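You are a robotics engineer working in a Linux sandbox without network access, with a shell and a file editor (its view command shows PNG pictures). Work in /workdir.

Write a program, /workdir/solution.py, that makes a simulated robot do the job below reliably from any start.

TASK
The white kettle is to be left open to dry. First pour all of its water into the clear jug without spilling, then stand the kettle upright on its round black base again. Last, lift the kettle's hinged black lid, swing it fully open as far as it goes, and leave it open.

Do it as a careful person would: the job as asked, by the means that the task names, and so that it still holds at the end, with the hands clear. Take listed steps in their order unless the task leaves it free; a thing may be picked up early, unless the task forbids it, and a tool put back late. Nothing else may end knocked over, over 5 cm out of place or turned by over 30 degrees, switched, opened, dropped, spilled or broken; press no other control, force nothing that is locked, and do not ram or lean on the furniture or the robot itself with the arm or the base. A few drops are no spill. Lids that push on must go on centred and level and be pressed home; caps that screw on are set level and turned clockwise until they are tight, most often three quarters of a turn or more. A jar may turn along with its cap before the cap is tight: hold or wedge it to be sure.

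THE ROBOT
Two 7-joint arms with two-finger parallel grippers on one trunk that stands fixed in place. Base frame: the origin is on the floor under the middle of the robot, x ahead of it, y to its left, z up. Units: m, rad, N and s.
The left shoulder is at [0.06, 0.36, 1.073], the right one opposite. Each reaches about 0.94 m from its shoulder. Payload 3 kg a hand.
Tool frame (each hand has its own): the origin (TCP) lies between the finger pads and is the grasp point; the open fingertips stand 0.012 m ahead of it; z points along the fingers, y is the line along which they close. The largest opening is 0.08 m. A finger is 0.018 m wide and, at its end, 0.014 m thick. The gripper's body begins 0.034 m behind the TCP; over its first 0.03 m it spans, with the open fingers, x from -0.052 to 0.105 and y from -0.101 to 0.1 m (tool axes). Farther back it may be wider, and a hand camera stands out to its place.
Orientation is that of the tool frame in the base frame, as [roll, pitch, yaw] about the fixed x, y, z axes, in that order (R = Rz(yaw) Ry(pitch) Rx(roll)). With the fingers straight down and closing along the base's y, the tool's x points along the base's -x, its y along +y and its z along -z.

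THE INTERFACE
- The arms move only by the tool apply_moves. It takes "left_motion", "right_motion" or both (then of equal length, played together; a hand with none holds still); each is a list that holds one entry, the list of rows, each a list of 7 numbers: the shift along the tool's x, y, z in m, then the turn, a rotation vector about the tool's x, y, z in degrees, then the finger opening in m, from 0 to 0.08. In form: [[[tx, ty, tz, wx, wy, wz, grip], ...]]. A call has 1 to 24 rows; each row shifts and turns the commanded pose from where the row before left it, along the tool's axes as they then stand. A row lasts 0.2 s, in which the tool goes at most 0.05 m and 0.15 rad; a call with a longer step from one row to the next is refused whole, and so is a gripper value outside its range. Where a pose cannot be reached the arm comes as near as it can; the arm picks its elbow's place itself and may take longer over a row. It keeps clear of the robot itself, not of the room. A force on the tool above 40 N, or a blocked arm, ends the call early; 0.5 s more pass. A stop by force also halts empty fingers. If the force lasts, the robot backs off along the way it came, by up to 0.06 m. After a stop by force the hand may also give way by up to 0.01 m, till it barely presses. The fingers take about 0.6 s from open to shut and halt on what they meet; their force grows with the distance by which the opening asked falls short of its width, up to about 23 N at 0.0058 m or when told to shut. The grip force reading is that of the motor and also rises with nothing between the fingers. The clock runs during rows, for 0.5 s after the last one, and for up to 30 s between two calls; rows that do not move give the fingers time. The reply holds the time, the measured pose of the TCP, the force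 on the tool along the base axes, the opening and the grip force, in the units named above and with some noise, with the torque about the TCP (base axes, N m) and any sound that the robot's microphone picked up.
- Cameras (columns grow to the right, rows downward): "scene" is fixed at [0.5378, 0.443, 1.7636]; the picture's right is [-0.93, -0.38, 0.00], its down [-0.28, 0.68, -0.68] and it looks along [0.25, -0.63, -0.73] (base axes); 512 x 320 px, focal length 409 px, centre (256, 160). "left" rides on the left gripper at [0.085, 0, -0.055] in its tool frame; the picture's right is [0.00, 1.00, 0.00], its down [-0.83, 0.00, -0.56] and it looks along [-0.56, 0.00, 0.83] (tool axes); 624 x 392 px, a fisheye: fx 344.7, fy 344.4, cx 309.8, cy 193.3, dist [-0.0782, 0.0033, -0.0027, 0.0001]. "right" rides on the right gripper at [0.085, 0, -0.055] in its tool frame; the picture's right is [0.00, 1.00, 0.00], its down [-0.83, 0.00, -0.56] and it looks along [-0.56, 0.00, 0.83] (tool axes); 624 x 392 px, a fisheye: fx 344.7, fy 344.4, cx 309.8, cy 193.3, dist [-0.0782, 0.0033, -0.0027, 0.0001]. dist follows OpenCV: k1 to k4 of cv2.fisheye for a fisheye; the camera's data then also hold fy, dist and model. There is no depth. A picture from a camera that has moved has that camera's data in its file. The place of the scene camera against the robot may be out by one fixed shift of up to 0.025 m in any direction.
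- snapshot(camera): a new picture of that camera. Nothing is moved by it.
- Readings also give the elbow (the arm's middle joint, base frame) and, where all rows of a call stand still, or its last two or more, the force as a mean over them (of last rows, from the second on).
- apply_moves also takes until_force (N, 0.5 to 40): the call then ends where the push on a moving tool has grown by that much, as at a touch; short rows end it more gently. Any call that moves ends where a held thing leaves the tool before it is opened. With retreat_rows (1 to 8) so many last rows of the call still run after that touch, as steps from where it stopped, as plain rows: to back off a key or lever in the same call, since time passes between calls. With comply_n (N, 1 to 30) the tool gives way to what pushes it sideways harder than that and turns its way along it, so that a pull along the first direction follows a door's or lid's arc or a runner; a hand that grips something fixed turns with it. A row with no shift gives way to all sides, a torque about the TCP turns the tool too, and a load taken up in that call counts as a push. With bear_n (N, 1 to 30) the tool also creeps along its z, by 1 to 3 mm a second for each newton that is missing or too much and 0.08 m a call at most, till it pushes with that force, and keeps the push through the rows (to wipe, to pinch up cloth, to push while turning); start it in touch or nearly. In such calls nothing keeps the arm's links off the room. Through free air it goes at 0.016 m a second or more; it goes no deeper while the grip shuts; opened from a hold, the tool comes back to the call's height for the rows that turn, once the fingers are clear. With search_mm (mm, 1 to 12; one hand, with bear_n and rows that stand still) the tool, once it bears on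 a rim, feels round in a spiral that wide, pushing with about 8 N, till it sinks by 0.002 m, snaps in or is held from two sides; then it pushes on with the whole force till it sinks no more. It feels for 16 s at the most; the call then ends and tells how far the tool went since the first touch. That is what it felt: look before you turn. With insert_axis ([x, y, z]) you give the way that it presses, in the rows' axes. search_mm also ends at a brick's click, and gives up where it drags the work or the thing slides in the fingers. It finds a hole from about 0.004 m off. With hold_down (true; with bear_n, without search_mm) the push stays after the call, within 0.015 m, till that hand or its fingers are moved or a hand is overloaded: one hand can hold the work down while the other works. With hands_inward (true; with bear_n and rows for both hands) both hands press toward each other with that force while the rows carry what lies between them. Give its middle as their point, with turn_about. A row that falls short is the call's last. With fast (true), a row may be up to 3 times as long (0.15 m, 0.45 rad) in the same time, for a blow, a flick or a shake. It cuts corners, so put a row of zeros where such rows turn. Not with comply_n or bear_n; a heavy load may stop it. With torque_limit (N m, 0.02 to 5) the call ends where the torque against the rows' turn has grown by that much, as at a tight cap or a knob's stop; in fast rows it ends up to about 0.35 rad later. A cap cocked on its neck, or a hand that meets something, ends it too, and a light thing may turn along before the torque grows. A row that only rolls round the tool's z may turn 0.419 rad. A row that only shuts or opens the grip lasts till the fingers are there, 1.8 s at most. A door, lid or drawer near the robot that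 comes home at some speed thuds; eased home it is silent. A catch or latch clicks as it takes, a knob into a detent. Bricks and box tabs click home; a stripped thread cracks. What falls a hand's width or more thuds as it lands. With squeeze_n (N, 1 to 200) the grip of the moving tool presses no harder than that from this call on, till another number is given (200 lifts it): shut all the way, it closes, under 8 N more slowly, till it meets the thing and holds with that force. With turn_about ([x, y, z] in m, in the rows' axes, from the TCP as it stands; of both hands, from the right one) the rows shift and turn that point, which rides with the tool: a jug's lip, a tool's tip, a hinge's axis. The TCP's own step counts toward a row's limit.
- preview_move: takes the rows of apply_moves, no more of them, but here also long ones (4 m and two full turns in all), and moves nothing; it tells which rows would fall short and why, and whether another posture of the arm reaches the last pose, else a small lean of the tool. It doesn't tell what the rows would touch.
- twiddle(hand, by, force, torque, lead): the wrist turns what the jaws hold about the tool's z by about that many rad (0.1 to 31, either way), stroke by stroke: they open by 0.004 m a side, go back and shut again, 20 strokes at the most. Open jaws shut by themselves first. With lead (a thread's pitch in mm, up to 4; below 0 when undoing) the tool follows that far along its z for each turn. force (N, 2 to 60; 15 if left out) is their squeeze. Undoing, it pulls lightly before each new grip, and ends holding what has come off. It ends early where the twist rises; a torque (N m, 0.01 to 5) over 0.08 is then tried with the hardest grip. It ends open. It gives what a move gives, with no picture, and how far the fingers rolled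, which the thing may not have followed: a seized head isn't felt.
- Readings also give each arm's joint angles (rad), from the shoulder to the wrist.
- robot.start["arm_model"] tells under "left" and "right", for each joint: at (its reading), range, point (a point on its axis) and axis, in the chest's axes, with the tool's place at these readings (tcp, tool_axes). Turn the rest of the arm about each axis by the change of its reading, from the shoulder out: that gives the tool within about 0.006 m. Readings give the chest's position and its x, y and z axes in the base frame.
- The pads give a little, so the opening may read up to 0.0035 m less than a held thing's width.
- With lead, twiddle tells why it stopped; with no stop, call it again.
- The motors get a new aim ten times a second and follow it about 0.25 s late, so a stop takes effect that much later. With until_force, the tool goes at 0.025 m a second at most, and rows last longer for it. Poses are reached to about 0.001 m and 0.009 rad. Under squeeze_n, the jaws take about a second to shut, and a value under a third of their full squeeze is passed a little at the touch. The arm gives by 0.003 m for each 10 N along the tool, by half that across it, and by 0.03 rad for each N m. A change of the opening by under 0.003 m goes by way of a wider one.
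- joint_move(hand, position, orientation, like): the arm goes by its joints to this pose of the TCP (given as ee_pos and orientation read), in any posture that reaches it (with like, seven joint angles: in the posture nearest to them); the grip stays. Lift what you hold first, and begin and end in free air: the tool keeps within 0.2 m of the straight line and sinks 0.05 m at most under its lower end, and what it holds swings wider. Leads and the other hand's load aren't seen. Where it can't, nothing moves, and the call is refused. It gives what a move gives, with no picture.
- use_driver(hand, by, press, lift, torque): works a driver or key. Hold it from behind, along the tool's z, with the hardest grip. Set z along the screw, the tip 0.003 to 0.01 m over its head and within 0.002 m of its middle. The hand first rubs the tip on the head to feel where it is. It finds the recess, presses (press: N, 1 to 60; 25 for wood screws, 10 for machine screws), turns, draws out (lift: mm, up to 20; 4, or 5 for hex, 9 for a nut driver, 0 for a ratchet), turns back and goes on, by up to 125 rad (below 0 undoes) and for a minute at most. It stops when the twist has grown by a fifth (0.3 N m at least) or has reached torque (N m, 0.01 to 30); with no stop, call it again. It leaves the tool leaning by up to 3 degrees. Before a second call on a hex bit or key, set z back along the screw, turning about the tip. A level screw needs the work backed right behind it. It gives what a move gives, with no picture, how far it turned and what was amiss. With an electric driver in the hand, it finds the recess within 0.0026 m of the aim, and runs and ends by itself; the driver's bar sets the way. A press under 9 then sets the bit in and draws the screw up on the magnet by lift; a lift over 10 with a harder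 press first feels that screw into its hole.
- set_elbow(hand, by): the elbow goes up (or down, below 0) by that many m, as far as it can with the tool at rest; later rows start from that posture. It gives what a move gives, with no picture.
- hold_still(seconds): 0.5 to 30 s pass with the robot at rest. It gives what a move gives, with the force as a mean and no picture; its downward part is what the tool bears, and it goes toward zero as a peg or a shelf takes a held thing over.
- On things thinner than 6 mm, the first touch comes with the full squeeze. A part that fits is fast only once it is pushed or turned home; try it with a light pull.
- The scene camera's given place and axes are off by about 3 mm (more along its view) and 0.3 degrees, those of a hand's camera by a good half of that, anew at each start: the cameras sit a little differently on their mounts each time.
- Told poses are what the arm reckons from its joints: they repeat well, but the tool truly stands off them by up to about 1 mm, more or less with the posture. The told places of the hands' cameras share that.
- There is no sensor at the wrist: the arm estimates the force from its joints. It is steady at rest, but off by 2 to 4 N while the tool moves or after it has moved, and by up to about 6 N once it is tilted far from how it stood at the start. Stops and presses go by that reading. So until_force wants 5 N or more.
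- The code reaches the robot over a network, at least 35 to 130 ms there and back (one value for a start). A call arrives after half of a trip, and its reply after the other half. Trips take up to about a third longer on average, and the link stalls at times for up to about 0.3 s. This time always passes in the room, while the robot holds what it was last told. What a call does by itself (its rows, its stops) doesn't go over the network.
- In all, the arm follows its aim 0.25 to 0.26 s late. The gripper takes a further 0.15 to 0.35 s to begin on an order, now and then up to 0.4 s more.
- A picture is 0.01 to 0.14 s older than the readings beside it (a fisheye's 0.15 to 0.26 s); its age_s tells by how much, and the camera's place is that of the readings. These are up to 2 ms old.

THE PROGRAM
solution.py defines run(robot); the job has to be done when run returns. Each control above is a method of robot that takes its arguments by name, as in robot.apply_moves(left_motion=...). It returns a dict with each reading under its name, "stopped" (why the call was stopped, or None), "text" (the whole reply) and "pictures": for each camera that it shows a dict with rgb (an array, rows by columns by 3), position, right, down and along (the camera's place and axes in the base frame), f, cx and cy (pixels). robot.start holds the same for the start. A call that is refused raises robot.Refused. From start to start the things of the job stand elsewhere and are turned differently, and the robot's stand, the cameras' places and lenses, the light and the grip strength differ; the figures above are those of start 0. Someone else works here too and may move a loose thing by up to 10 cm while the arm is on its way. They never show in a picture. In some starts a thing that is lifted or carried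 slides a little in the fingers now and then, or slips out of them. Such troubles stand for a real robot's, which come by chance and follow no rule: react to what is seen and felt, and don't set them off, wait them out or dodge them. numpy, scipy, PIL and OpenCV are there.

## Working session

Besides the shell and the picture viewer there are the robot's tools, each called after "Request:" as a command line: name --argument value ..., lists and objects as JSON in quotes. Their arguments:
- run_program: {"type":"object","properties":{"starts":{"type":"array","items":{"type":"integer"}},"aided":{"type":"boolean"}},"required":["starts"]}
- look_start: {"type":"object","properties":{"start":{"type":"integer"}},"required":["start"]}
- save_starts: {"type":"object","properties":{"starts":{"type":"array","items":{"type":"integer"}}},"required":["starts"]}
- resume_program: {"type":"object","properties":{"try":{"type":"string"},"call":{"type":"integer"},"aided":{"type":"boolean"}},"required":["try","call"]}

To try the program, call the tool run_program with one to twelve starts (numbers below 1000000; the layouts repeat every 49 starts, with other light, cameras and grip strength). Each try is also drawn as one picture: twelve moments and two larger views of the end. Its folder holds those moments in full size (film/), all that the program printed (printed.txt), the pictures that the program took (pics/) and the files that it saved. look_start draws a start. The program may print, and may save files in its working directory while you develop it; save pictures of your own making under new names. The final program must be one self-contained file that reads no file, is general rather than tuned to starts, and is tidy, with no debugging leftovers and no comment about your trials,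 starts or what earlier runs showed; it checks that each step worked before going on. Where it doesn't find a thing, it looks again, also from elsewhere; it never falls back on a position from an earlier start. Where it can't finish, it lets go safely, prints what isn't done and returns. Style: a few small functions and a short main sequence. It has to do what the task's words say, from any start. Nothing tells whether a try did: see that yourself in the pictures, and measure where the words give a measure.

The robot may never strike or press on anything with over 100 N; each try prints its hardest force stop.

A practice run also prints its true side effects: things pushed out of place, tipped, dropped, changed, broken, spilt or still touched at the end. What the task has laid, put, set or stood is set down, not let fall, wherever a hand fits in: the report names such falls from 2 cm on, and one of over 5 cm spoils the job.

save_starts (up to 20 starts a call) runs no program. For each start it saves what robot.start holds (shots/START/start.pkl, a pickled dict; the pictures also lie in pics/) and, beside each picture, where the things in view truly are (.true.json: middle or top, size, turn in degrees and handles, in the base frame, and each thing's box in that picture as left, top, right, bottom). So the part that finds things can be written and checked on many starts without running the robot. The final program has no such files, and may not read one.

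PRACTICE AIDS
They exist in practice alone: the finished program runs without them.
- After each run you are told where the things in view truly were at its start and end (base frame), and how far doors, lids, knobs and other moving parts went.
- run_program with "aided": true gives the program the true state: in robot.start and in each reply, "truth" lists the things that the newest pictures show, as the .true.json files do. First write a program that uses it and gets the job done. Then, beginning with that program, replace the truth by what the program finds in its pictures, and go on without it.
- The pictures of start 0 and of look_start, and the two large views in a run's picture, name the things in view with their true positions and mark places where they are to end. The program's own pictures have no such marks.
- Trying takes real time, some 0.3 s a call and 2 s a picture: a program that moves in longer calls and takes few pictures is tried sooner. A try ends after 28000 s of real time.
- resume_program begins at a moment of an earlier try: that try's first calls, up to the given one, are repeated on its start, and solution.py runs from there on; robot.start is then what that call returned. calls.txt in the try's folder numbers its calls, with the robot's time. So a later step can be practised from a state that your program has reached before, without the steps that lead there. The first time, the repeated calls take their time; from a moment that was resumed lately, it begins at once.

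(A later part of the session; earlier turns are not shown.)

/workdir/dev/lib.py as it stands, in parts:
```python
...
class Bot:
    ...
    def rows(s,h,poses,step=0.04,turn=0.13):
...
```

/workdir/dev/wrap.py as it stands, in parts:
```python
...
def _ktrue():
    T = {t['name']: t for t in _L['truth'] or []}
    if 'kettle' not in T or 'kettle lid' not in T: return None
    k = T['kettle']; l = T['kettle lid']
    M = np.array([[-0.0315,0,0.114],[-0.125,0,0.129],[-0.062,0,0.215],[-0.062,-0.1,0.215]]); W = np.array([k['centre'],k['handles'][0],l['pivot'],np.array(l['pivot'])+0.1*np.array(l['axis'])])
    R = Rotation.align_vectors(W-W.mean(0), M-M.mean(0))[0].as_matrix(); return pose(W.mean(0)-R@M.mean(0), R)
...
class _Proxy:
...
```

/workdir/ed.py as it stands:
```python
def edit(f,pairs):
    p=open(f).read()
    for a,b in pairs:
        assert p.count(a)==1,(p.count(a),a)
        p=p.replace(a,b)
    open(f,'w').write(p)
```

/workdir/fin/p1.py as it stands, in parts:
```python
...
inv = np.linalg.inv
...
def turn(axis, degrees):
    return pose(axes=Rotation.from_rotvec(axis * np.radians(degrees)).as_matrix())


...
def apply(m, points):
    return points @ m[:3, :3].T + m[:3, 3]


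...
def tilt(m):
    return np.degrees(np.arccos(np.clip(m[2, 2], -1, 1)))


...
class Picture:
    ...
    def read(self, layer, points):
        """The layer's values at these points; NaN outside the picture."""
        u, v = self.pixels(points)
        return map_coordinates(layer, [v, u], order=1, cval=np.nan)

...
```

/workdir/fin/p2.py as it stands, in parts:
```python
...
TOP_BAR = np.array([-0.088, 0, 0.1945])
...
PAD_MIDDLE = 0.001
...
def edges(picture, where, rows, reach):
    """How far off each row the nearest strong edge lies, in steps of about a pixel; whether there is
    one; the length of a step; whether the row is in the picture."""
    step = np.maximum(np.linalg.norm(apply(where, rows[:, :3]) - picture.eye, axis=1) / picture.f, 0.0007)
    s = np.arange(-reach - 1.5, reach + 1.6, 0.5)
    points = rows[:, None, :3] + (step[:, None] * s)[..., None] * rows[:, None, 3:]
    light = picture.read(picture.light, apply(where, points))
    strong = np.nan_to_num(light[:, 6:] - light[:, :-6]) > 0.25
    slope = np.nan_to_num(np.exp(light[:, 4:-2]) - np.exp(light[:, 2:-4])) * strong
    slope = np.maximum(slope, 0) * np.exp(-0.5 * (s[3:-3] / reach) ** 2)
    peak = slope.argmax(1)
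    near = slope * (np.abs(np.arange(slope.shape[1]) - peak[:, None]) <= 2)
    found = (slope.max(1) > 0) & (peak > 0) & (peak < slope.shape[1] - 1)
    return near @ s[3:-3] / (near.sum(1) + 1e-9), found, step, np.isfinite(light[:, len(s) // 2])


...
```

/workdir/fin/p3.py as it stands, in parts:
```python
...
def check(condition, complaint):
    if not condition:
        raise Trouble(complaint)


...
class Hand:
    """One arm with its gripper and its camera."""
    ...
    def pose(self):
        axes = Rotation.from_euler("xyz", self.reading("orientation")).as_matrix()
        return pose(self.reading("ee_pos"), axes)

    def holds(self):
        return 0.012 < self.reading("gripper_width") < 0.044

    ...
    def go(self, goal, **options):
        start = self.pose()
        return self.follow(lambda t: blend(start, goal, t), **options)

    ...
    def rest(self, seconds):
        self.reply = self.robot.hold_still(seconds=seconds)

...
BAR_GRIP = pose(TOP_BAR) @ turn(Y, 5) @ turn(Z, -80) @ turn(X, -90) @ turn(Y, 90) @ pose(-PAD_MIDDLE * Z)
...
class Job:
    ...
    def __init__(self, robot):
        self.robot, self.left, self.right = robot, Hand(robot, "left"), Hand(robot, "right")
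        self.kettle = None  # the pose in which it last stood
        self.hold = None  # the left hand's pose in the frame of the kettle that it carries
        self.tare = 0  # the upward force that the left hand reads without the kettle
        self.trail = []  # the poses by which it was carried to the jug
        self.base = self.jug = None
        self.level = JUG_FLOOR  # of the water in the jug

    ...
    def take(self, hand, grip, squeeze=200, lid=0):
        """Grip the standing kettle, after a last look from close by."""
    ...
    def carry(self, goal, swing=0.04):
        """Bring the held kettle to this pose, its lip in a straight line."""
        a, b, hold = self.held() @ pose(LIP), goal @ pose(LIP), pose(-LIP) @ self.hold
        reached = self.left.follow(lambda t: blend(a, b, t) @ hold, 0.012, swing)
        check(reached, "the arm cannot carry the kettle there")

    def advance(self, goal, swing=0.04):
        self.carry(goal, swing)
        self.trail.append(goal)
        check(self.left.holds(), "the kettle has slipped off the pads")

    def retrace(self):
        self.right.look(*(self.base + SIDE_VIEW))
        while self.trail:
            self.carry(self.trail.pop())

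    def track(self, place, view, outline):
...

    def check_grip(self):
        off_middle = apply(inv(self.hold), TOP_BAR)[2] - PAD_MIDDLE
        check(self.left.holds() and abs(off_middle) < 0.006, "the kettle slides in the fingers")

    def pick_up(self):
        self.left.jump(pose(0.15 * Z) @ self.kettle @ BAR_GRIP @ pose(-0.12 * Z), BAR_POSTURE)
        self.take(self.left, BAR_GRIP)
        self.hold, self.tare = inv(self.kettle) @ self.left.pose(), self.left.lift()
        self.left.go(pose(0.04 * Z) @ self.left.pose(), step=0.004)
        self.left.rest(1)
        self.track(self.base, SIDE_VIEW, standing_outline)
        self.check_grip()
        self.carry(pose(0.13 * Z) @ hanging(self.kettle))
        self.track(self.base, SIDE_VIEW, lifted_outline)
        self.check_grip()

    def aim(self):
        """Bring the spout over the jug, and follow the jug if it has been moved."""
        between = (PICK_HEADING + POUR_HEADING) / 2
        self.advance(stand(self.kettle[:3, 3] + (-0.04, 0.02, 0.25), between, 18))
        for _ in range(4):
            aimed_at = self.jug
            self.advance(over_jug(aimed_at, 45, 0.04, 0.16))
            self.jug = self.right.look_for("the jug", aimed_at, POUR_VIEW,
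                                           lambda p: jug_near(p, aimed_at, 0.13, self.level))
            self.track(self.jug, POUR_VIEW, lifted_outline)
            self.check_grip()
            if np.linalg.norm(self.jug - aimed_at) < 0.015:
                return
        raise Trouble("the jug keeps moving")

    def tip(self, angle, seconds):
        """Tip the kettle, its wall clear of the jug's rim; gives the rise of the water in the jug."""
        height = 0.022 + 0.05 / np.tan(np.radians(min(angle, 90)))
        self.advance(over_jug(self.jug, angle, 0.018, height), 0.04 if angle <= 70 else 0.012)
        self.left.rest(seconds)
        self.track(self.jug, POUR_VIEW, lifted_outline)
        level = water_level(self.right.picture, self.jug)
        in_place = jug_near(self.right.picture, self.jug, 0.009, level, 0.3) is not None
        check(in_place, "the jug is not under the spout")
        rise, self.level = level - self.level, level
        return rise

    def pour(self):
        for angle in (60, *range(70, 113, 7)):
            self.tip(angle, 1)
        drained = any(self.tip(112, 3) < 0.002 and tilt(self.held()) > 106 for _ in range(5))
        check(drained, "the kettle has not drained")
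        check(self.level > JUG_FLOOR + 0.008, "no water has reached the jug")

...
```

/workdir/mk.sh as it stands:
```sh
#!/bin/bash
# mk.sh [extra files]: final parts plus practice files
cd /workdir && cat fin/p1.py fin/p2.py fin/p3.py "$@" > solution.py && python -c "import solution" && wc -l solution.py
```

Request:
resume_program --try "026_start219" --call 26 --aided true

```text
start 219: the program ran to its end; ended at 239 s after 79 calls; force stops 0; side effects: kettle tipped; kettle is still touched; kettle lid was not taken as far as it goes; picture: runs/037_start219/film.png
truly, at the start (base frame, m): kettle middle [0.73, -0.184, 0.914], turned -90.0 degrees; water jug middle [0.808, 0.187, 0.905], turned 177.0 degrees; kettle lid middle [0.73, -0.156, 1.015], turned to -0.0 degrees (shut 0.0, open 82.0)
truly, at the end (base frame, m): kettle middle [0.681, -0.18, 1.165], turned -109.0 degrees; water jug middle [0.808, 0.187, 0.905], turned 177.0 degrees; kettle base top [0.73, -0.152, 0.817], turned 180.0 degrees; kettle lid middle [0.714, -0.093, 1.212], turned to -0.0 degrees (shut 0.0, open 82.0); kettle switch middle [0.565, -0.214, 1.133], turned to -0.0 degrees (shut 0.0, open 14.0); kettle base middle [0.73, -0.152, 0.811], turned -90.0 degrees; kettle base plug middle [0.932, 0.0, 0.97], turned -90.0 degrees
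truly, parts that move: kettle lid turns from 0 (shut) to 82 (open) degrees: -0 at the start, -0 to -0 on the way, -0 at the end; kettle switch turns from 0 (shut) to 14 (open) degrees: 0 at the start, 0 to 0 on the way, -0 at the end
0.9 | 5-24 at 0.040: 0.8 0.8 0.8 1.2 1.0 1.3 1.4 1.4 1.1 1.6 | 26-50 at 0.012: 0.8 1.0 1.5 1.1 1.3 1.0 1.0 1.5 1.2 1.0 | 26-50 at 0.040: 1.0 1.1 0.9 1.5 3.8 4.1 3.6 3.6 4.0 4.1
```

```bash
cd /workdir && cat > dev/probe3.py <<'EOF'


def bare_hand(robot, side):
    h = Hand.__new__(Hand); h.robot, h.side, h.reply, h.opening = robot, side, robot.start, 0
    return h
def run(robot):
    p = _Proxy(robot); h = bare_hand(p, 'left')
    def bar():
        p.snapshot(camera='scene'); K = _ktrue()
        return 1e3*apply(inv(h.pose()) @ K, TOP_BAR)[2]
    T = h.pose(); last = bar()
    K = _ktrue(); hold = inv(K) @ T
    at = lambda a: K @ pose(TOP_BAR) @ turn(Y, a - tilt(K)) @ pose(-TOP_BAR) @ hold
    res = {}
    try:
        for rnd in range(12):
            for name, lo, hi, swing in (('no reversal', 24, 3, 0.04), ('slow', 24, 50, 0.012), ('quick', 24, 50, 0.04)):
                for i in range(4):
                    h.go(at(lo if i % 2 else hi), step=0.012, swing=swing)
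                    if i % 2:
                        now = bar(); res.setdefault(name, []).append(round(now - last, 1)); last = now
    except Trouble as t: print('stop in', name, t)
    for k, v in res.items(): print(k, 2 * len(v), 'swings; jumps over 1 mm:', [(i, float(x)) for i, x in enumerate(v) if abs(x) > 1])
    print('end', last)
EOF
./mk.sh dev/wrap.py dev/probe3.py
```

```text
825 solution.py
```

Request:
resume_program --try "026_start219" --call 26 --aided true

```text
start 219: the program ran to its end; ended at 485 s after 140 calls; force stops 0; side effects: kettle tipped; spilled 142 ml or g; kettle was dropped, not set down; kettle lid was not taken as far as it goes; something was spilt; picture: runs/038_start219/film.png
truly, at the start (base frame, m): kettle middle [0.73, -0.184, 0.914], turned -90.0 degrees; water jug middle [0.808, 0.187, 0.905], turned 177.0 degrees; kettle lid middle [0.73, -0.156, 1.015], turned to -0.0 degrees (shut 0.0, open 82.0)
truly, at the end (base frame, m): kettle middle [0.829, -0.202, 0.872], turned -67.0 degrees; water jug middle [0.808, 0.187, 0.905], turned 177.0 degrees; kettle base top [0.727, -0.155, 0.817], turned -178.0 degrees; kettle lid middle [0.912, -0.14, 0.886], turned to -0.0 degrees (shut 0.0, open 82.0); kettle switch middle [0.795, -0.306, 0.934], turned to -0.0 degrees (shut 0.0, open 14.0); kettle base middle [0.727, -0.155, 0.811], turned -88.0 degrees; kettle base plug middle [0.932, 0.0, 0.97], turned -90.0 degrees
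truly, parts that move: kettle lid turns from 0 (shut) to 82 (open) degrees: -0 at the start, -0 to 1 on the way, -0 at the end; kettle switch turns from 0 (shut) to 14 (open) degrees: 0 at the start, 0 to 0 on the way, -0 at the end
stop in slow stopped in row 18 (left hand): the held thing left the tool; the commanded pose is now the measured one
no reversal 24 swings; jumps over 1 mm: []
slow 20 swings; jumps over 1 mm: [(8, 6.1)]
quick 20 swings; jumps over 1 mm: [(5, 4.7)]
end 11.430763988225648
```

Request:
resume_program --try "025_start231" --call 24 --aided true

```text
start 231: the program ran to its end; ended at 354 s after 95 calls; force stops 0; side effects: kettle tipped; spilled 164 ml or g; kettle was dropped, not set down; kettle lid was not taken as far as it goes; something was spilt; picture: runs/039_start231/film.png
truly, at the start (base frame, m): kettle middle [0.78, -0.134, 0.914], turned -90.0 degrees; water jug middle [0.834, 0.173, 0.905], turned -45.0 degrees; kettle lid middle [0.781, -0.106, 1.015], turned to -0.0 degrees (shut 0.0, open 82.0)
truly, at the end (base frame, m): kettle middle [0.869, -0.089, 0.871], turned -39.0 degrees; water jug middle [0.834, 0.173, 0.905], turned -45.0 degrees; kettle lid middle [0.95, 0.03, 0.871], turned to 46.6 degrees (shut 0.0, open 82.0); kettle switch middle [0.887, -0.195, 0.934], turned to -0.0 degrees (shut 0.0, open 14.0); kettle base middle [0.776, -0.086, 0.811], turned -94.0 degrees; kettle base plug middle [0.982, 0.05, 0.97], turned -90.0 degrees
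truly, parts that move: kettle lid turns from 0 (shut) to 82 (open) degrees: -0 at the start, -0 to 46.6 on the way, 46.6 at the end; kettle switch turns from 0 (shut) to 14 (open) degrees: 0 at the start, 0 to 0 on the way, -0 at the end
stop in slow stopped in row 11 (left hand): the held thing left the tool; the commanded pose is now the measured one
no reversal 16 swings; jumps over 1 mm: [(5, 2.5), (6, 1.3)]
slow 14 swings; jumps over 1 mm: [(0, 1.4), (2, -1.2), (6, 2.4)]
quick 12 swings; jumps over 1 mm: [(0, 2.8)]
end 14.386032508288183
```

```bash
cd /workdir && cat > slides2.py <<'EOF'
import glob, re, sys, numpy as np
def vec(s): return np.array([float(x) for x in re.findall(r'-?\d+\.?\d*(?:e-?\d+)?', s)])
E=[]
for pat in sys.argv[1:]:
  for f in sorted(glob.glob('runs/%s_*/log.txt'%pat)):
    S=[];T=[]
    for l in open(f):
        if 'held_kettle K' in l and 'ERR' in l:
            h=vec(l.split('hold')[1].split(']')[0]); e=vec(l.split('ERR')[1].split(']')[0])
            ey=e[1]+np.radians(e[5])*(-88)-np.radians(e[3])*194.5
            S.append(-h[1]); T.append(-(h[1]-ey))
    if len(S)<13: continue
    S,T=np.array(S[:12]),np.array(T[:12]); E.append(S-T)
    if T.max()>3 or S.max()>3: print(f[5:17],'seen',' '.join('%4.1f'%x for x in S),'| true %.1f %.1f %.1f'%(T[1],T[3],T[11]))
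E=np.array(E); print('mean',np.round(E.mean(0),1)); print('sd  ',np.round(E.std(0),1))
EOF
python slides2.py 017 020 022 026
```

```text
017_start24/ seen  0.6  0.3  0.9  1.4  1.6  2.1  3.0  2.8  4.0  3.0  3.1  2.8 | true 0.0 -0.1 1.1
017_start30/ seen  1.1  0.4  1.1  1.5  1.9  1.8  2.4  2.0  1.9  2.4  2.9  3.5 | true 1.4 1.5 1.5
017_start31/ seen  1.0  1.6  2.1  2.6  3.3  3.9  4.1  4.3  4.3  4.6  4.7  5.4 | true 1.5 2.1 3.3
017_start36/ seen -0.2 -1.1  0.7  1.1  1.1  1.3  2.2  1.6  1.7  2.2  3.0  3.6 | true -0.2 -0.1 1.1
017_start40/ seen  0.2 -1.2  2.3  3.5  4.4  4.5  5.0  4.7  4.2  4.9  4.7  4.4 | true -0.6 3.5 3.6
020_start152 seen  1.4  0.7  1.1  1.9  1.7  1.9  2.4  2.6  2.7  3.2  2.5  1.9 | true 0.4 0.7 1.0
026_start219 seen -0.8 -1.8  0.5  1.2  1.6  1.5  1.9  2.0  1.9  2.0  3.2  2.8 | true 0.1 3.7 3.5
mean [-0.  -0.9 -0.3 -0.1 -0.1 -0.   0.3  0.2  0.1  0.4  0.8  0.9]
sd   [0.6 0.8 0.9 1.  0.8 1.1 1.1 1.1 1.3 1.1 1.  1.1]
```

```bash
cd /workdir && python - <<'EOF'
from ed import edit
edit('fin/p3.py',[
("""        self.trail = []  # the poses by which it was carried to the jug
""","""        self.grips = 0  # how often the left hand has taken it
        self.trail = []  # the poses by which it was carried to the jug
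"""),
("""        self.carry(goal, swing)
        self.trail.append(goal)
        check(""","""        self.carry(goal, swing)
        if tilt(goal) < 65:
            self.trail.append(goal)
        check("""),
("""            self.carry(self.trail.pop())
""","""            self.carry(self.trail.pop(), 0.055)
"""),
("""    def check_grip(self):
        off_middle = apply(inv(self.hold), TOP_BAR)[2] - PAD_MIDDLE
        check(self.left.holds() and abs(off_middle) < 0.006, "the kettle slides in the fingers")
""","""    def check_grip(self):
        \"\"\"The bar has to lie near the middle of the pads; each new grip is allowed a little more.\"\"\"
        off_middle = abs(apply(inv(self.hold), TOP_BAR)[2] - PAD_MIDDLE)
        firm = self.left.holds() and off_middle < 0.0035 + 0.0005 * self.grips
        check(firm, "the kettle has slid in the fingers")
"""),
("""        self.take(self.left, BAR_GRIP)
""","""        self.take(self.left, BAR_GRIP)
        self.grips += 1
"""),
("""    def tip(self, angle, seconds):""","""    def tip(self, angle, seconds=0):"""),
("""0.04 if angle <= 70 else 0.012)
        self.left.rest(seconds)
""","""0.012 if 70 < angle < 100 else 0.03)
        if seconds:
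            self.left.rest(seconds)
"""),
("""        for angle in (60, *range(70, 113, 7)):
            self.tip(angle, 1)
        drained = any(self.tip(112, 3) < 0.002""","""        for angle in (60, 70, 77):
            self.tip(angle)
            self.check_grip()
        for angle in (84, 91, 98, 112):
            self.tip(angle)
        drained = any(self.tip(112, 2) < 0.002"""),
])
edit('fin/p2.py',[("""    step = np.maximum(np.linalg.norm(apply(where, rows[:, :3]) - picture.eye, axis=1) / picture.f, 0.0007)
""","""    distance = np.linalg.norm(apply(where, rows[:, :3]) - picture.eye, axis=1)
    step = np.maximum(distance / picture.f, 0.0007)
""")])
EOF
sed -i 's/0.0035 + 0.0005 \* self.grips/0.003 + 0.001 * self.grips/' fin/p3.py
./mk.sh dev/wrap.py
```

```text
811 solution.py
```

Request:
run_program --starts '[231,219,40,31,34,217]' --aided true

```text
start 231: the program ran to its end; ended at 185 s after 79 calls; force stops 0; side effects: none; picture: runs/040_start231/film.png
truly, at the start (base frame, m): kettle middle [0.78, -0.134, 0.914], turned -90.0 degrees; water jug middle [0.834, 0.173, 0.905], turned -45.0 degrees; kettle lid middle [0.781, -0.106, 1.015], turned to -0.0 degrees (shut 0.0, open 82.0)
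truly, at the end (base frame, m): kettle middle [0.766, -0.126, 0.914], turned -122.0 degrees; water jug middle [0.834, 0.173, 0.905], turned -45.0 degrees; kettle base top [0.78, -0.102, 0.817], turned 180.0 degrees; kettle lid middle [0.755, -0.144, 1.072], turned to 82.0 degrees (shut 0.0, open 82.0); kettle switch middle [0.671, -0.095, 0.838], turned to 0.0 degrees (shut 0.0, open 14.0); kettle base middle [0.78, -0.102, 0.811], turned -90.0 degrees; mug middle [0.65, 0.08, 0.847], turned -80.0 degrees
truly, parts that move: kettle lid turns from 0 (shut) to 82 (open) degrees: -0 at the start, -0 to 82 on the way, 82 at the end; kettle switch turns from 0 (shut) to 14 (open) degrees: 0 at the start, 0 to 0 on the way, 0 at the end
The water is in the jug, and the kettle stands open on its base.

start 219: the program ran to its end; ended at 181 s after 81 calls; force stops 0; side effects: none; picture: runs/040_start219/film.png
truly, at the start (base frame, m): kettle middle [0.73, -0.184, 0.914], turned -90.0 degrees; water jug middle [0.808, 0.187, 0.905], turned 177.0 degrees; kettle lid middle [0.73, -0.156, 1.015], turned to -0.0 degrees (shut 0.0, open 82.0)
truly, at the end (base frame, m): kettle middle [0.713, -0.176, 0.914], turned -123.0 degrees; water jug middle [0.808, 0.187, 0.905], turned 177.0 degrees; kettle lid middle [0.702, -0.195, 1.072], turned to 82.0 degrees (shut 0.0, open 82.0); kettle switch middle [0.619, -0.144, 0.838], turned to 0.0 degrees (shut 0.0, open 14.0); kettle base middle [0.73, -0.152, 0.811], turned -90.0 degrees; mug middle [0.6, 0.03, 0.847], turned -80.0 degrees
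truly, parts that move: kettle lid turns from 0 (shut) to 82 (open) degrees: -0 at the start, -0 to 82 on the way, 82 at the end; kettle switch turns from 0 (shut) to 14 (open) degrees: 0 at the start, 0 to 0 on the way, 0 at the end
The water is in the jug, and the kettle stands open on its base.

start 40: the program ran to its end; ended at 182 s after 79 calls; force stops 0; side effects: none; picture: runs/040_start40/film.png
truly, at the start (base frame, m): kettle middle [0.78, -0.134, 0.914], turned -90.0 degrees; water jug middle [0.864, 0.236, 0.905], turned 16.0 degrees; kettle lid middle [0.781, -0.106, 1.015], turned to -0.0 degrees (shut 0.0, open 82.0)
truly, at the end (base frame, m): kettle middle [0.765, -0.128, 0.914], turned -123.0 degrees; water jug middle [0.864, 0.236, 0.905], turned 16.0 degrees; kettle lid middle [0.754, -0.146, 1.072], turned to 82.0 degrees (shut 0.0, open 82.0); kettle switch middle [0.672, -0.095, 0.838], turned to 0.0 degrees (shut 0.0, open 14.0); kettle base middle [0.78, -0.102, 0.811], turned -90.0 degrees; mug middle [0.65, 0.08, 0.847], turned -80.0 degrees
truly, parts that move: kettle lid turns from 0 (shut) to 82 (open) degrees: -0 at the start, -0 to 82 on the way, 82 at the end; kettle switch turns from 0 (shut) to 14 (open) degrees: 0 at the start, 0 to 0 on the way, 0 at the end
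The water is in the jug, and the kettle stands open on its base.

start 31: the program ran to its end; ended at 284 s after 126 calls; force stops 0; side effects: none; picture: runs/040_start31/film.png
truly, at the start (base frame, m): kettle middle [0.73, -0.184, 0.914], turned -90.0 degrees; water jug middle [0.81, 0.187, 0.905], turned -159.0 degrees; kettle base top [0.73, -0.152, 0.817], turned 180.0 degrees; kettle lid middle [0.73, -0.156, 1.015], turned to -0.0 degrees (shut 0.0, open 82.0)
truly, at the end (base frame, m): kettle middle [0.714, -0.176, 0.914], turned -123.0 degrees; water jug middle [0.81, 0.187, 0.905], turned -159.0 degrees; kettle lid middle [0.703, -0.194, 1.072], turned to 82.0 degrees (shut 0.0, open 82.0); kettle switch middle [0.62, -0.144, 0.838], turned to 0.0 degrees (shut 0.0, open 14.0); kettle base middle [0.73, -0.152, 0.811], turned -90.0 degrees; mug middle [0.6, 0.03, 0.847], turned -80.0 degrees
truly, parts that move: kettle lid turns from 0 (shut) to 82 (open) degrees: -0 at the start, -0 to 82 on the way, 82 at the end; kettle switch turns from 0 (shut) to 14 (open) degrees: 0 at the start, 0 to 0 on the way, 0 at the end
Trouble: the kettle has slid in the fingers
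The water is in the jug, and the kettle stands open on its base.

start 34: the program ran to its end; ended at 187 s after 81 calls; force stops 0; side effects: none; picture: runs/040_start34/film.png
truly, at the start (base frame, m): kettle middle [0.78, -0.184, 0.914], turned -90.0 degrees; water jug middle [0.841, 0.152, 0.905], turned -34.0 degrees; kettle lid middle [0.78, -0.156, 1.015], turned to -0.0 degrees (shut 0.0, open 82.0)
truly, at the end (base frame, m): kettle middle [0.764, -0.178, 0.914], turned -123.0 degrees; water jug middle [0.841, 0.152, 0.905], turned -34.0 degrees; kettle base top [0.78, -0.152, 0.817], turned 180.0 degrees; kettle lid middle [0.753, -0.196, 1.072], turned to 82.0 degrees (shut 0.0, open 82.0); kettle switch middle [0.67, -0.146, 0.838], turned to 0.0 degrees (shut 0.0, open 14.0); kettle base middle [0.78, -0.152, 0.811], turned -90.0 degrees; mug middle [0.65, 0.03, 0.847], turned -80.0 degrees
truly, parts that move: kettle lid turns from 0 (shut) to 82 (open) degrees: -0 at the start, -0 to 82 on the way, 82 at the end; kettle switch turns from 0 (shut) to 14 (open) degrees: 0 at the start, 0 to 0 on the way, 0 at the end
The water is in the jug, and the kettle stands open on its base.

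start 217: the program ran to its end; ended at 192 s after 82 calls; force stops 0; side effects: none; picture: runs/040_start217/film.png
truly, at the start (base frame, m): kettle middle [0.73, -0.134, 0.914], turned -90.0 degrees; water jug middle [0.813, 0.244, 0.905], turned -156.0 degrees; kettle lid middle [0.731, -0.106, 1.015], turned to -0.0 degrees (shut 0.0, open 82.0)
truly, at the end (base frame, m): kettle middle [0.713, -0.128, 0.914], turned -121.0 degrees; water jug middle [0.813, 0.244, 0.905], turned -156.0 degrees; kettle lid middle [0.702, -0.147, 1.072], turned to 82.0 degrees (shut 0.0, open 82.0); kettle switch middle [0.618, -0.098, 0.838], turned to 0.0 degrees (shut 0.0, open 14.0); kettle base middle [0.73, -0.102, 0.811], turned -90.0 degrees; mug middle [0.6, 0.08, 0.847], turned -80.0 degrees
truly, parts that move: kettle lid turns from 0 (shut) to 82 (open) degrees: -0 at the start, -0 to 82 on the way, 82 at the end; kettle switch turns from 0 (shut) to 14 (open) degrees: 0 at the start, 0 to 0 on the way, 0 at the end
The water is in the jug, and the kettle stands open on its base.
```

```bash
cd /workdir && python slides.py 040 && python - <<'EOF'
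import glob,re,numpy as np
for f in sorted(glob.glob('runs/040_*/log.txt')):
    L=open(f).read().splitlines()
    W=[l.split()[3] for l in L if 'water_level' in l]
    H=[l for l in L if 'held_kettle K' in l]
    print(f[9:17],'water',' '.join(W[-8:]),'| tilt',' '.join(l.split('tilt')[1].split()[0][:-2] for l in H[-12:-4]),'| jug min',min(float(l.split('share')[1]) for l in L if 'jug_near' in l),'held min',min(float(l.split('share')[1]) for l in H),'aloft %.0f s'%(float(H[-3].split()[0])-float(H[-15].split()[0])))
EOF
```

```text
040 217 24N  0.8  0.2 -0.3  0.2 -0.0 -0.1  0.5  0.2  0.6  1.1  0.7  0.5  0.6  0.3  0.7
040 219 34N  0.9  1.9  2.6  2.9  3.3  3.6  2.9  2.7  3.1  2.6  2.4  2.8  3.0  2.1  2.9
040 231 24N -0.0 -0.2 -0.8 -0.3 -0.3 -0.4 -0.3 -0.3 -0.3  0.1  0.1  0.1  0.2 -0.2  0.1
040 31 33N  0.5  0.9  3.4  4.1  4.7  3.1  2.7  2.7  3.1  0.3  0.2 -0.2 -0.1 -0.8 -0.4 -0.2 -0.9 -0.1
040 34 21N  0.5 -0.4 -0.5 -0.7 -0.5 -0.3 -0.9  0.3 -0.0  0.3  0.3 -0.0  0.1  0.6  0.6
040 40 28N -0.5 -0.2 -0.7 -0.1 -0.4 -0.2 -0.7 -0.5 -0.4 -0.5 -0.2  2.2  2.6  3.2  2.8
start217 water 0.016 0.016 0.016 0.016 0.025 0.041 0.042 0.042 | tilt 53 68 72 79 88 98 111 112 | jug min 0.43 held min 0.66 aloft 87 s
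start219 water 0.017 0.017 0.017 0.02 0.029 0.045 0.044 0.044 | tilt 59 69 76 82 88 97 111 112 | jug min 0.47 held min 0.69 aloft 80 s
start231 water 0.017 0.017 0.017 0.017 0.027 0.045 0.044 0.044 | tilt 53 66 72 79 87 97 111 111 | jug min 0.51 held min 0.67 aloft 81 s
start31/ water 0.014 0.014 0.014 0.019 0.03 0.04 0.04 0.04 | tilt 57 68 76 83 90 98 111 111 | jug min 0.42 held min 0.7 aloft 83 s
start34/ water 0.01 0.01 0.01 0.01 0.024 0.038 0.037 0.038 | tilt 53 66 70 79 88 98 111 111 | jug min 0.44 held min 0.69 aloft 85 s
start40/ water 0.017 0.017 0.017 0.02 0.03 0.044 0.044 0.044 | tilt 54 67 76 80 89 97 111 111 | jug min 0.6 held min 0.7 aloft 78 s
```

```bash
cd /workdir && for s in 34 31 217; do echo == $s; grep jug_near runs/040_start$s/log.txt | sed 's/jug_near//' | awk 'NR<=4 || NR==9' | cut -c1-100; grep 'held_kettle' runs/040_start$s/log.txt | sed -n '6,8p' | sed 's/.*tilt/tilt/; s/ERR.*lip/lip/' | cut -c1-40; done
```

```text
== 34
31.8 #13  [0.8196 0.1654 0.7986] ERR [-1.1, -0.3, -1.4] share 0.70
66.3 #27  [0.8296 0.1764 0.7986] ERR [8.9, 10.7, -1.4] share 0.57
72.2 #30  [0.8266 0.1724 0.7986] ERR [5.9, 6.7, -1.4] share 0.46
76.4 #32  [0.8256 0.1734 0.7986] ERR [4.9, 7.7, -1.4] share 0.46
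105.3 #44  [0.8276 0.1714 0.7986] ERR [6.9, 5.7, -1.4] share 0.53
tilt 70.8 lip [-0.2, -1.0, 0.1] hold [-0
tilt 79.0 lip [-0.3, -0.3, 0.3] hold [-1
tilt 88.1 lip [1.0, -1.2, -0.5] hold [-1
== 31
32.1 #13  [0.8315 0.1953 0.7991] ERR [-1.4, -0.5, -0.9] share 0.62
69.9 #28  [0.8355 0.2003 0.7991] ERR [2.6, 4.5, -0.9] share 0.70
74.6 #31  [0.8375 0.2023 0.7991] ERR [4.6, 6.5, -0.9] share 0.54
78.1 #33  [0.8375 0.2013 0.7991] ERR [4.6, 5.5, -0.9] share 0.58
180.7 #80  [0.8378 0.2023 0.7991] ERR [4.9, 6.5, -0.9] share 0.57
tilt 1.9 lip [1.4, -0.0, 0.8] hold [0.3,
tilt 0.9 lip [0.8, -0.6, 1.2] hold [-1.0
tilt 0.4 lip [1.2, -0.5, 1.1] hold [-1.0
== 217
33.6 #13  [0.834  0.2531 0.7982] ERR [-1.4, -0.9, -1.8] share 0.58
70.5 #28  [0.838  0.2561 0.7982] ERR [2.6, 2.1, -1.8] share 0.68
74.8 #31  [0.838  0.2561 0.7982] ERR [2.6, 2.1, -1.8] share 0.55
79.9 #33  [0.838  0.2561 0.7982] ERR [2.6, 2.1, -1.8] share 0.61
106.6 #44  [0.836  0.2551 0.7982] ERR [0.6, 1.1, -1.8] share 0.43
tilt 72.2 lip [1.6, -1.6, -1.3] hold [2.
tilt 79.8 lip [0.8, -2.5, -1.9] hold [1.
tilt 88.2 lip [0.1, -1.9, -1.8] hold [1.
```

```bash
cd /workdir && python - <<'EOF'
from ed import edit
edit('fin/p3.py',[
("""            if np.linalg.norm(self.jug - aimed_at) < 0.015:
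                return
""","""            if np.linalg.norm(self.jug - aimed_at) < 0.02:
                self.jug = (self.jug + aimed_at) / 2
                return
"""),
("self.jug, 0.009, level, 0.3)","self.jug, 0.012, level, 0.3)"),
("""    def advance(self, goal, swing=0.04):
""","""    def advance(self, goal, swing=0.04):
        \"\"\"Carry the kettle on, and note the way back.\"\"\"
"""),
("""    def pour(self):
""","""    def pour(self):
        \"\"\"Tip the kettle bit by bit; until the water runs, a grip that has slid is cause to go back.\"\"\"
"""),
])
EOF
./mk.sh && cp solution.py final_v3.py && awk 'length>105' solution.py; grep -c "_log\|truth" solution.py
```

```text
761 solution.py
0
```

Request:
run_program --starts '[237,238,239,240,241,242,243,244,245,246,247,248]' --aided false

```text
start 237: the program ran to its end; ended at 100 s after 40 calls; force stops 0; side effects: kettle tipped; kettle is still touched; kettle lid was not taken as far as it goes; picture: runs/041_start237/film.png
truly, at the start (base frame, m): kettle middle [0.78, -0.233, 0.914], turned -90.0 degrees; water jug middle [0.871, 0.097, 0.905], turned 49.0 degrees; kettle base top [0.78, -0.202, 0.817], turned 180.0 degrees; kettle lid middle [0.781, -0.205, 1.015], turned to -0.0 degrees (shut 0.0, open 82.0)
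truly, at the end (base frame, m): kettle middle [0.819, -0.064, 1.123], turned -102.0 degrees; water jug middle [0.871, 0.097, 0.905], turned 49.0 degrees; kettle base top [0.78, -0.202, 0.817], turned 180.0 degrees; kettle lid middle [0.845, 0.037, 1.133], turned to -0.0 degrees (shut 0.0, open 82.0); kettle switch middle [0.707, -0.118, 1.118], turned to -0.0 degrees (shut 0.0, open 14.0); kettle base plug middle [0.982, -0.05, 0.97], turned -90.0 degrees; kettle base middle [0.78, -0.202, 0.811], turned -90.0 degrees; kettle base cord middle [0.937, -0.091, 0.833]; mug middle [0.65, -0.02, 0.847], turned -80.0 degrees; mug middle [0.66, 0.11, 0.847], turned -110.0 degrees
truly, parts that move: kettle lid turns from 0 (shut) to 82 (open) degrees: -0 at the start, -0 to -0 on the way, -0 at the end; kettle switch turns from 0 (shut) to 14 (open) degrees: 0 at the start, 0 to 0 on the way, -0 at the end
Trouble: the controller broke the call off; the robot may have moved
Trouble in letting go: the arm cannot carry the kettle there
Not done: pouring the water into the jug, standing the kettle on its base, opening the lid

start 238: the program ran to its end; ended at 99 s after 41 calls; force stops 0; side effects: kettle tipped; kettle is still touched; kettle lid was not taken as far as it goes; picture: runs/041_start238/film.png
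truly, at the start (base frame, m): kettle middle [0.73, -0.183, 0.914], turned -90.0 degrees; water jug middle [0.778, 0.21, 0.905], turned 3.0 degrees; kettle lid middle [0.731, -0.155, 1.015], turned to -0.0 degrees (shut 0.0, open 82.0)
truly, at the end (base frame, m): kettle middle [0.715, 0.066, 1.122], turned -103.0 degrees; water jug middle [0.778, 0.21, 0.905], turned 3.0 degrees; kettle base top [0.73, -0.152, 0.817], turned 180.0 degrees; kettle lid middle [0.742, 0.166, 1.133], turned to -0.0 degrees (shut 0.0, open 82.0); kettle switch middle [0.601, 0.014, 1.118], turned to -0.0 degrees (shut 0.0, open 14.0); kettle base plug middle [0.932, 0.0, 0.97], turned -90.0 degrees; kettle base middle [0.73, -0.152, 0.811], turned -90.0 degrees; mug middle [0.61, 0.16, 0.847], turned -110.0 degrees; mug middle [0.6, 0.03, 0.847], turned -80.0 degrees; kettle base cord middle [0.887, -0.041, 0.833]
truly, parts that move: kettle lid turns from 0 (shut) to 82 (open) degrees: -0 at the start, -0 to -0 on the way, -0 at the end; kettle switch turns from 0 (shut) to 14 (open) degrees: 0 at the start, 0 to 0 on the way, -0 at the end
Trouble: the controller broke the call off; the robot may have moved
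Trouble in letting go: the arm cannot carry the kettle there
Not done: pouring the water into the jug, standing the kettle on its base, opening the lid

start 239: the program ran to its end; ended at 98 s after 40 calls; force stops 0; side effects: kettle tipped; kettle is still touched; kettle lid was not taken as far as it goes; picture: runs/041_start239/film.png
truly, at the start (base frame, m): kettle middle [0.73, -0.183, 0.914], turned -90.0 degrees; water jug middle [0.81, 0.164, 0.905], turned 1.0 degrees; kettle base top [0.73, -0.152, 0.817], turned 180.0 degrees; kettle lid middle [0.731, -0.155, 1.015], turned to -0.0 degrees (shut 0.0, open 82.0)
truly, at the end (base frame, m): kettle middle [0.751, 0.023, 1.115], turned -103.0 degrees; water jug middle [0.81, 0.164, 0.905], turned 1.0 degrees; kettle base top [0.73, -0.152, 0.817], turned 180.0 degrees; kettle lid middle [0.775, 0.124, 1.13], turned to -0.0 degrees (shut 0.0, open 82.0); kettle switch middle [0.639, -0.032, 1.106], turned to -0.0 degrees (shut 0.0, open 14.0); kettle base plug middle [0.932, 0.0, 0.97], turned -90.0 degrees; kettle base middle [0.73, -0.152, 0.811], turned -90.0 degrees; mug middle [0.6, 0.03, 0.847], turned -80.0 degrees; mug middle [0.61, 0.16, 0.847], turned -110.0 degrees; kettle base cord middle [0.887, -0.041, 0.833]
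truly, parts that move: kettle lid turns from 0 (shut) to 82 (open) degrees: -0 at the start, -0 to -0 on the way, -0 at the end; kettle switch turns from 0 (shut) to 14 (open) degrees: 0 at the start, 0 to 0 on the way, -0 at the end
Trouble: the controller broke the call off; the robot may have moved
Trouble in letting go: the arm cannot carry the kettle there
Not done: pouring the water into the jug, standing the kettle on its base, opening the lid

start 240: the program ran to its end; ended at 101 s after 41 calls; force stops 0; side effects: kettle tipped; kettle is still touched; kettle lid was not taken as far as it goes; picture: runs/041_start240/film.png
truly, at the start (base frame, m): kettle middle [0.78, -0.183, 0.914], turned -90.0 degrees; water jug middle [0.907, 0.152, 0.905], turned -74.0 degrees; kettle lid middle [0.781, -0.155, 1.015], turned to -0.0 degrees (shut 0.0, open 82.0)
truly, at the end (base frame, m): kettle middle [0.866, 0.036, 1.118], turned -102.0 degrees; water jug middle [0.907, 0.152, 0.905], turned -74.0 degrees; kettle base top [0.78, -0.152, 0.817], turned 180.0 degrees; kettle lid middle [0.889, 0.137, 1.132], turned to -0.0 degrees (shut 0.0, open 82.0); kettle switch middle [0.754, -0.021, 1.111], turned to -0.0 degrees (shut 0.0, open 14.0); kettle base plug middle [0.982, 0.0, 0.97], turned -90.0 degrees; kettle base middle [0.78, -0.152, 0.811], turned -90.0 degrees; kettle base cord middle [0.937, -0.041, 0.833]; mug middle [0.66, 0.16, 0.847], turned -110.0 degrees; mug middle [0.65, 0.03, 0.847], turned -80.0 degrees
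truly, parts that move: kettle lid turns from 0 (shut) to 82 (open) degrees: -0 at the start, -0 to -0 on the way, -0 at the end; kettle switch turns from 0 (shut) to 14 (open) degrees: 0 at the start, 0 to 0 on the way, -0 at the end
Trouble: the controller broke the call off; the robot may have moved
Trouble in letting go: the arm cannot carry the kettle there
Not done: pouring the water into the jug, standing the kettle on its base, opening the lid

start 241: the program ran to its end; ended at 99 s after 41 calls; force stops 0; side effects: kettle tipped; kettle is still touched; kettle lid was not taken as far as it goes; picture: runs/041_start241/film.png
truly, at the start (base frame, m): kettle middle [0.73, -0.183, 0.914], turned -90.0 degrees; water jug middle [0.856, 0.193, 0.905], turned -157.0 degrees; kettle lid middle [0.731, -0.155, 1.015], turned to -0.0 degrees (shut 0.0, open 82.0)
truly, at the end (base frame, m): kettle middle [0.846, 0.064, 1.114], turned -93.0 degrees; water jug middle [0.856, 0.193, 0.905], turned -157.0 degrees; kettle base top [0.73, -0.152, 0.817], turned 180.0 degrees; kettle lid middle [0.866, 0.165, 1.131], turned to -0.0 degrees (shut 0.0, open 82.0); kettle switch middle [0.736, 0.004, 1.11], turned to -0.0 degrees (shut 0.0, open 14.0); kettle base plug middle [0.932, 0.0, 0.97], turned -90.0 degrees; kettle base middle [0.73, -0.152, 0.811], turned -90.0 degrees; kettle base cord middle [0.887, -0.041, 0.833]; mug middle [0.61, 0.16, 0.847], turned -110.0 degrees; mug middle [0.6, 0.03, 0.847], turned -80.0 degrees
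truly, parts that move: kettle lid turns from 0 (shut) to 82 (open) degrees: -0 at the start, -0 to -0 on the way, -0 at the end; kettle switch turns from 0 (shut) to 14 (open) degrees: 0 at the start, 0 to 0 on the way, -0 at the end
Trouble: the controller broke the call off; the robot may have moved
Trouble in letting go: the arm cannot carry the kettle there
Not done: pouring the water into the jug, standing the kettle on its base, opening the lid

start 242: the program ran to its end; ended at 190 s after 81 calls; force stops 0; side effects: none; picture: runs/041_start242/film.png
truly, at the start (base frame, m): kettle middle [0.78, -0.184, 0.914], turned -90.0 degrees; water jug middle [0.826, 0.17, 0.905], turned 97.0 degrees; kettle base top [0.78, -0.152, 0.817], turned 180.0 degrees; kettle lid middle [0.78, -0.156, 1.015], turned to -0.0 degrees (shut 0.0, open 82.0)
truly, at the end (base frame, m): kettle middle [0.764, -0.176, 0.914], turned -123.0 degrees; water jug middle [0.826, 0.17, 0.905], turned 97.0 degrees; kettle base top [0.78, -0.152, 0.817], turned 180.0 degrees; kettle lid middle [0.753, -0.195, 1.072], turned to 82.0 degrees (shut 0.0, open 82.0); kettle switch middle [0.67, -0.144, 0.838], turned to 0.0 degrees (shut 0.0, open 14.0); kettle base middle [0.78, -0.152, 0.811], turned -90.0 degrees; mug middle [0.65, 0.03, 0.847], turned -80.0 degrees
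truly, parts that move: kettle lid turns from 0 (shut) to 82 (open) degrees: -0 at the start, -0 to 82 on the way, 82 at the end; kettle switch turns from 0 (shut) to 14 (open) degrees: 0 at the start, 0 to 0 on the way, 0 at the end
The water is in the jug, and the kettle stands open on its base.

start 243: the program ran to its end; ended at 281 s after 127 calls; force stops 0; side effects: none; picture: runs/041_start243/film.png
truly, at the start (base frame, m): kettle middle [0.73, -0.134, 0.914], turned -90.0 degrees; water jug middle [0.838, 0.235, 0.905], turned 163.0 degrees; kettle base top [0.73, -0.102, 0.817], turned 180.0 degrees; kettle lid middle [0.731, -0.106, 1.015], turned to -0.0 degrees (shut 0.0, open 82.0)
truly, at the end (base frame, m): kettle middle [0.715, -0.125, 0.914], turned -122.0 degrees; water jug middle [0.838, 0.235, 0.905], turned 163.0 degrees; kettle base top [0.73, -0.102, 0.817], turned 180.0 degrees; kettle lid middle [0.704, -0.144, 1.072], turned to 82.0 degrees (shut 0.0, open 82.0); kettle switch middle [0.621, -0.094, 0.838], turned to 0.0 degrees (shut 0.0, open 14.0); kettle base middle [0.73, -0.102, 0.811], turned -90.0 degrees; mug middle [0.6, 0.08, 0.847], turned -80.0 degrees
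truly, parts that move: kettle lid turns from 0 (shut) to 82 (open) degrees: -0 at the start, -0 to 82 on the way, 82 at the end; kettle switch turns from 0 (shut) to 14 (open) degrees: 0 at the start, 0 to 0 on the way, 0 at the end
Trouble: the kettle has slid in the fingers
The water is in the jug, and the kettle stands open on its base.

start 244: the program ran to its end; ended at 94 s after 40 calls; force stops 0; side effects: kettle tipped; kettle is still touched; kettle lid was not taken as far as it goes; picture: runs/041_start244/film.png
truly, at the start (base frame, m): kettle middle [0.78, -0.184, 0.914], turned -90.0 degrees; water jug middle [0.857, 0.152, 0.905], turned -180.0 degrees; kettle lid middle [0.78, -0.156, 1.015], turned to -0.0 degrees (shut 0.0, open 82.0)
truly, at the end (base frame, m): kettle middle [0.846, 0.011, 1.114], turned -103.0 degrees; water jug middle [0.857, 0.152, 0.905], turned -180.0 degrees; kettle base top [0.78, -0.152, 0.817], turned 180.0 degrees; kettle lid middle [0.871, 0.112, 1.128], turned to -0.0 degrees (shut 0.0, open 82.0); kettle switch middle [0.733, -0.043, 1.106], turned to -0.0 degrees (shut 0.0, open 14.0); kettle base plug middle [0.982, 0.0, 0.97], turned -90.0 degrees; kettle base middle [0.78, -0.152, 0.811], turned -90.0 degrees; kettle base cord middle [0.937, -0.041, 0.833]; mug middle [0.65, 0.03, 0.847], turned -80.0 degrees; mug middle [0.66, 0.16, 0.847], turned -110.0 degrees
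truly, parts that move: kettle lid turns from 0 (shut) to 82 (open) degrees: -0 at the start, -0 to -0 on the way, -0 at the end; kettle switch turns from 0 (shut) to 14 (open) degrees: 0 at the start, 0 to 0 on the way, -0 at the end
Trouble: the controller broke the call off; the robot may have moved
Trouble in letting go: the arm cannot carry the kettle there
Not done: pouring the water into the jug, standing the kettle on its base, opening the lid

start 245: the program ran to its end; ended at 95 s after 40 calls; force stops 0; side effects: kettle tipped; kettle is still touched; kettle lid was not taken as far as it goes; picture: runs/041_start245/film.png
truly, at the start (base frame, m): kettle middle [0.78, -0.234, 0.914], turned -90.0 degrees; water jug middle [0.856, 0.08, 0.905], turned 76.0 degrees; kettle lid middle [0.78, -0.206, 1.015], turned to -0.0 degrees (shut 0.0, open 82.0)
truly, at the end (base frame, m): kettle middle [0.815, -0.081, 1.116], turned -102.0 degrees; water jug middle [0.856, 0.08, 0.905], turned 76.0 degrees; kettle base top [0.78, -0.202, 0.817], turned 180.0 degrees; kettle lid middle [0.839, 0.02, 1.13], turned to -0.0 degrees (shut 0.0, open 82.0); kettle switch middle [0.703, -0.136, 1.108], turned to -0.0 degrees (shut 0.0, open 14.0); kettle base plug middle [0.982, -0.05, 0.97], turned -90.0 degrees; kettle base middle [0.78, -0.202, 0.811], turned -90.0 degrees; kettle base cord middle [0.937, -0.091, 0.833]; mug middle [0.65, -0.02, 0.847], turned -80.0 degrees; mug middle [0.66, 0.11, 0.847], turned -110.0 degrees
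truly, parts that move: kettle lid turns from 0 (shut) to 82 (open) degrees: -0 at the start, -0 to -0 on the way, -0 at the end; kettle switch turns from 0 (shut) to 14 (open) degrees: 0 at the start, 0 to 0 on the way, -0 at the end
Trouble: the controller broke the call off; the robot may have moved
Trouble in letting go: the arm cannot carry the kettle there
Not done: pouring the water into the jug, standing the kettle on its base, opening the lid

start 246: the program ran to its end; ended at 98 s after 40 calls; force stops 0; side effects: kettle tipped; kettle is still touched; kettle lid was not taken as far as it goes; picture: runs/041_start246/film.png
truly, at the start (base frame, m): kettle middle [0.73, -0.183, 0.914], turned -90.0 degrees; water jug middle [0.813, 0.188, 0.905], turned -20.0 degrees; kettle base top [0.73, -0.152, 0.817], turned 180.0 degrees; kettle lid middle [0.731, -0.155, 1.015], turned to -0.0 degrees (shut 0.0, open 82.0)
truly, at the end (base frame, m): kettle middle [0.756, 0.054, 1.115], turned -103.0 degrees; water jug middle [0.813, 0.188, 0.905], turned -19.0 degrees; kettle base top [0.73, -0.152, 0.817], turned 180.0 degrees; kettle lid middle [0.781, 0.155, 1.131], turned to -0.0 degrees (shut 0.0, open 82.0); kettle switch middle [0.644, -0.001, 1.107], turned to -0.0 degrees (shut 0.0, open 14.0); kettle base plug middle [0.932, 0.0, 0.97], turned -90.0 degrees; kettle base middle [0.73, -0.152, 0.811], turned -90.0 degrees; mug middle [0.61, 0.16, 0.847], turned -110.0 degrees; mug middle [0.6, 0.03, 0.847], turned -80.0 degrees; kettle base cord middle [0.887, -0.041, 0.833]
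truly, parts that move: kettle lid turns from 0 (shut) to 82 (open) degrees: -0 at the start, -0 to -0 on the way, -0 at the end; kettle switch turns from 0 (shut) to 14 (open) degrees: 0 at the start, 0 to 0 on the way, -0 at the end
Trouble: the controller broke the call off; the robot may have moved
Trouble in letting go: the arm cannot carry the kettle there
Not done: pouring the water into the jug, standing the kettle on its base, opening the lid

start 247: the program ran to its end; ended at 94 s after 40 calls; force stops 0; side effects: kettle tipped; kettle is still touched; kettle lid was not taken as far as it goes; picture: runs/041_start247/film.png
truly, at the start (base frame, m): kettle middle [0.78, -0.133, 0.914], turned -90.0 degrees; water jug middle [0.89, 0.197, 0.905], turned 156.0 degrees; kettle base top [0.78, -0.102, 0.817], turned 180.0 degrees; kettle lid middle [0.781, -0.105, 1.015], turned to -0.0 degrees (shut 0.0, open 82.0)
truly, at the end (base frame, m): kettle middle [0.876, 0.043, 1.115], turned -102.0 degrees; water jug middle [0.89, 0.197, 0.905], turned 156.0 degrees; kettle base top [0.78, -0.102, 0.817], turned 180.0 degrees; kettle lid middle [0.9, 0.143, 1.132], turned to -0.0 degrees (shut 0.0, open 82.0); kettle switch middle [0.764, -0.013, 1.106], turned to -0.0 degrees (shut 0.0, open 14.0); kettle base plug middle [0.982, 0.05, 0.97], turned -90.0 degrees; kettle base middle [0.78, -0.102, 0.811], turned -90.0 degrees; kettle base cord middle [0.937, 0.009, 0.833]; mug middle [0.65, 0.08, 0.847], turned -80.0 degrees; mug middle [0.66, 0.21, 0.847], turned -110.0 degrees
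truly, parts that move: kettle lid turns from 0 (shut) to 82 (open) degrees: -0 at the start, -0 to -0 on the way, -0 at the end; kettle switch turns from 0 (shut) to 14 (open) degrees: 0 at the start, 0 to 0 on the way, -0 at the end
Trouble: the controller broke the call off; the robot may have moved
Trouble in letting go: the arm cannot carry the kettle there
Not done: pouring the water into the jug, standing the kettle on its base, opening the lid

start 248: the program ran to its end; ended at 194 s after 81 calls; force stops 0; side effects: none; picture: runs/041_start248/film.png
truly, at the start (base frame, m): kettle middle [0.73, -0.183, 0.914], turned -90.0 degrees; water jug middle [0.808, 0.167, 0.905], turned -2.0 degrees; kettle lid middle [0.731, -0.155, 1.015], turned to -0.0 degrees (shut 0.0, open 82.0)
truly, at the end (base frame, m): kettle middle [0.715, -0.175, 0.914], turned -122.0 degrees; water jug middle [0.808, 0.167, 0.905], turned -2.0 degrees; kettle base top [0.73, -0.152, 0.817], turned 180.0 degrees; kettle lid middle [0.704, -0.194, 1.072], turned to 81.9 degrees (shut 0.0, open 82.0); kettle switch middle [0.621, -0.144, 0.838], turned to 0.0 degrees (shut 0.0, open 14.0); kettle base middle [0.73, -0.152, 0.811], turned -90.0 degrees; mug middle [0.6, 0.03, 0.847], turned -80.0 degrees
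truly, parts that move: kettle lid turns from 0 (shut) to 82 (open) degrees: -0 at the start, -0 to 82 on the way, 81.9 at the end; kettle switch turns from 0 (shut) to 14 (open) degrees: 0 at the start, 0 to 0 on the way, 0 at the end
The water is in the jug, and the kettle stands open on its base.
```

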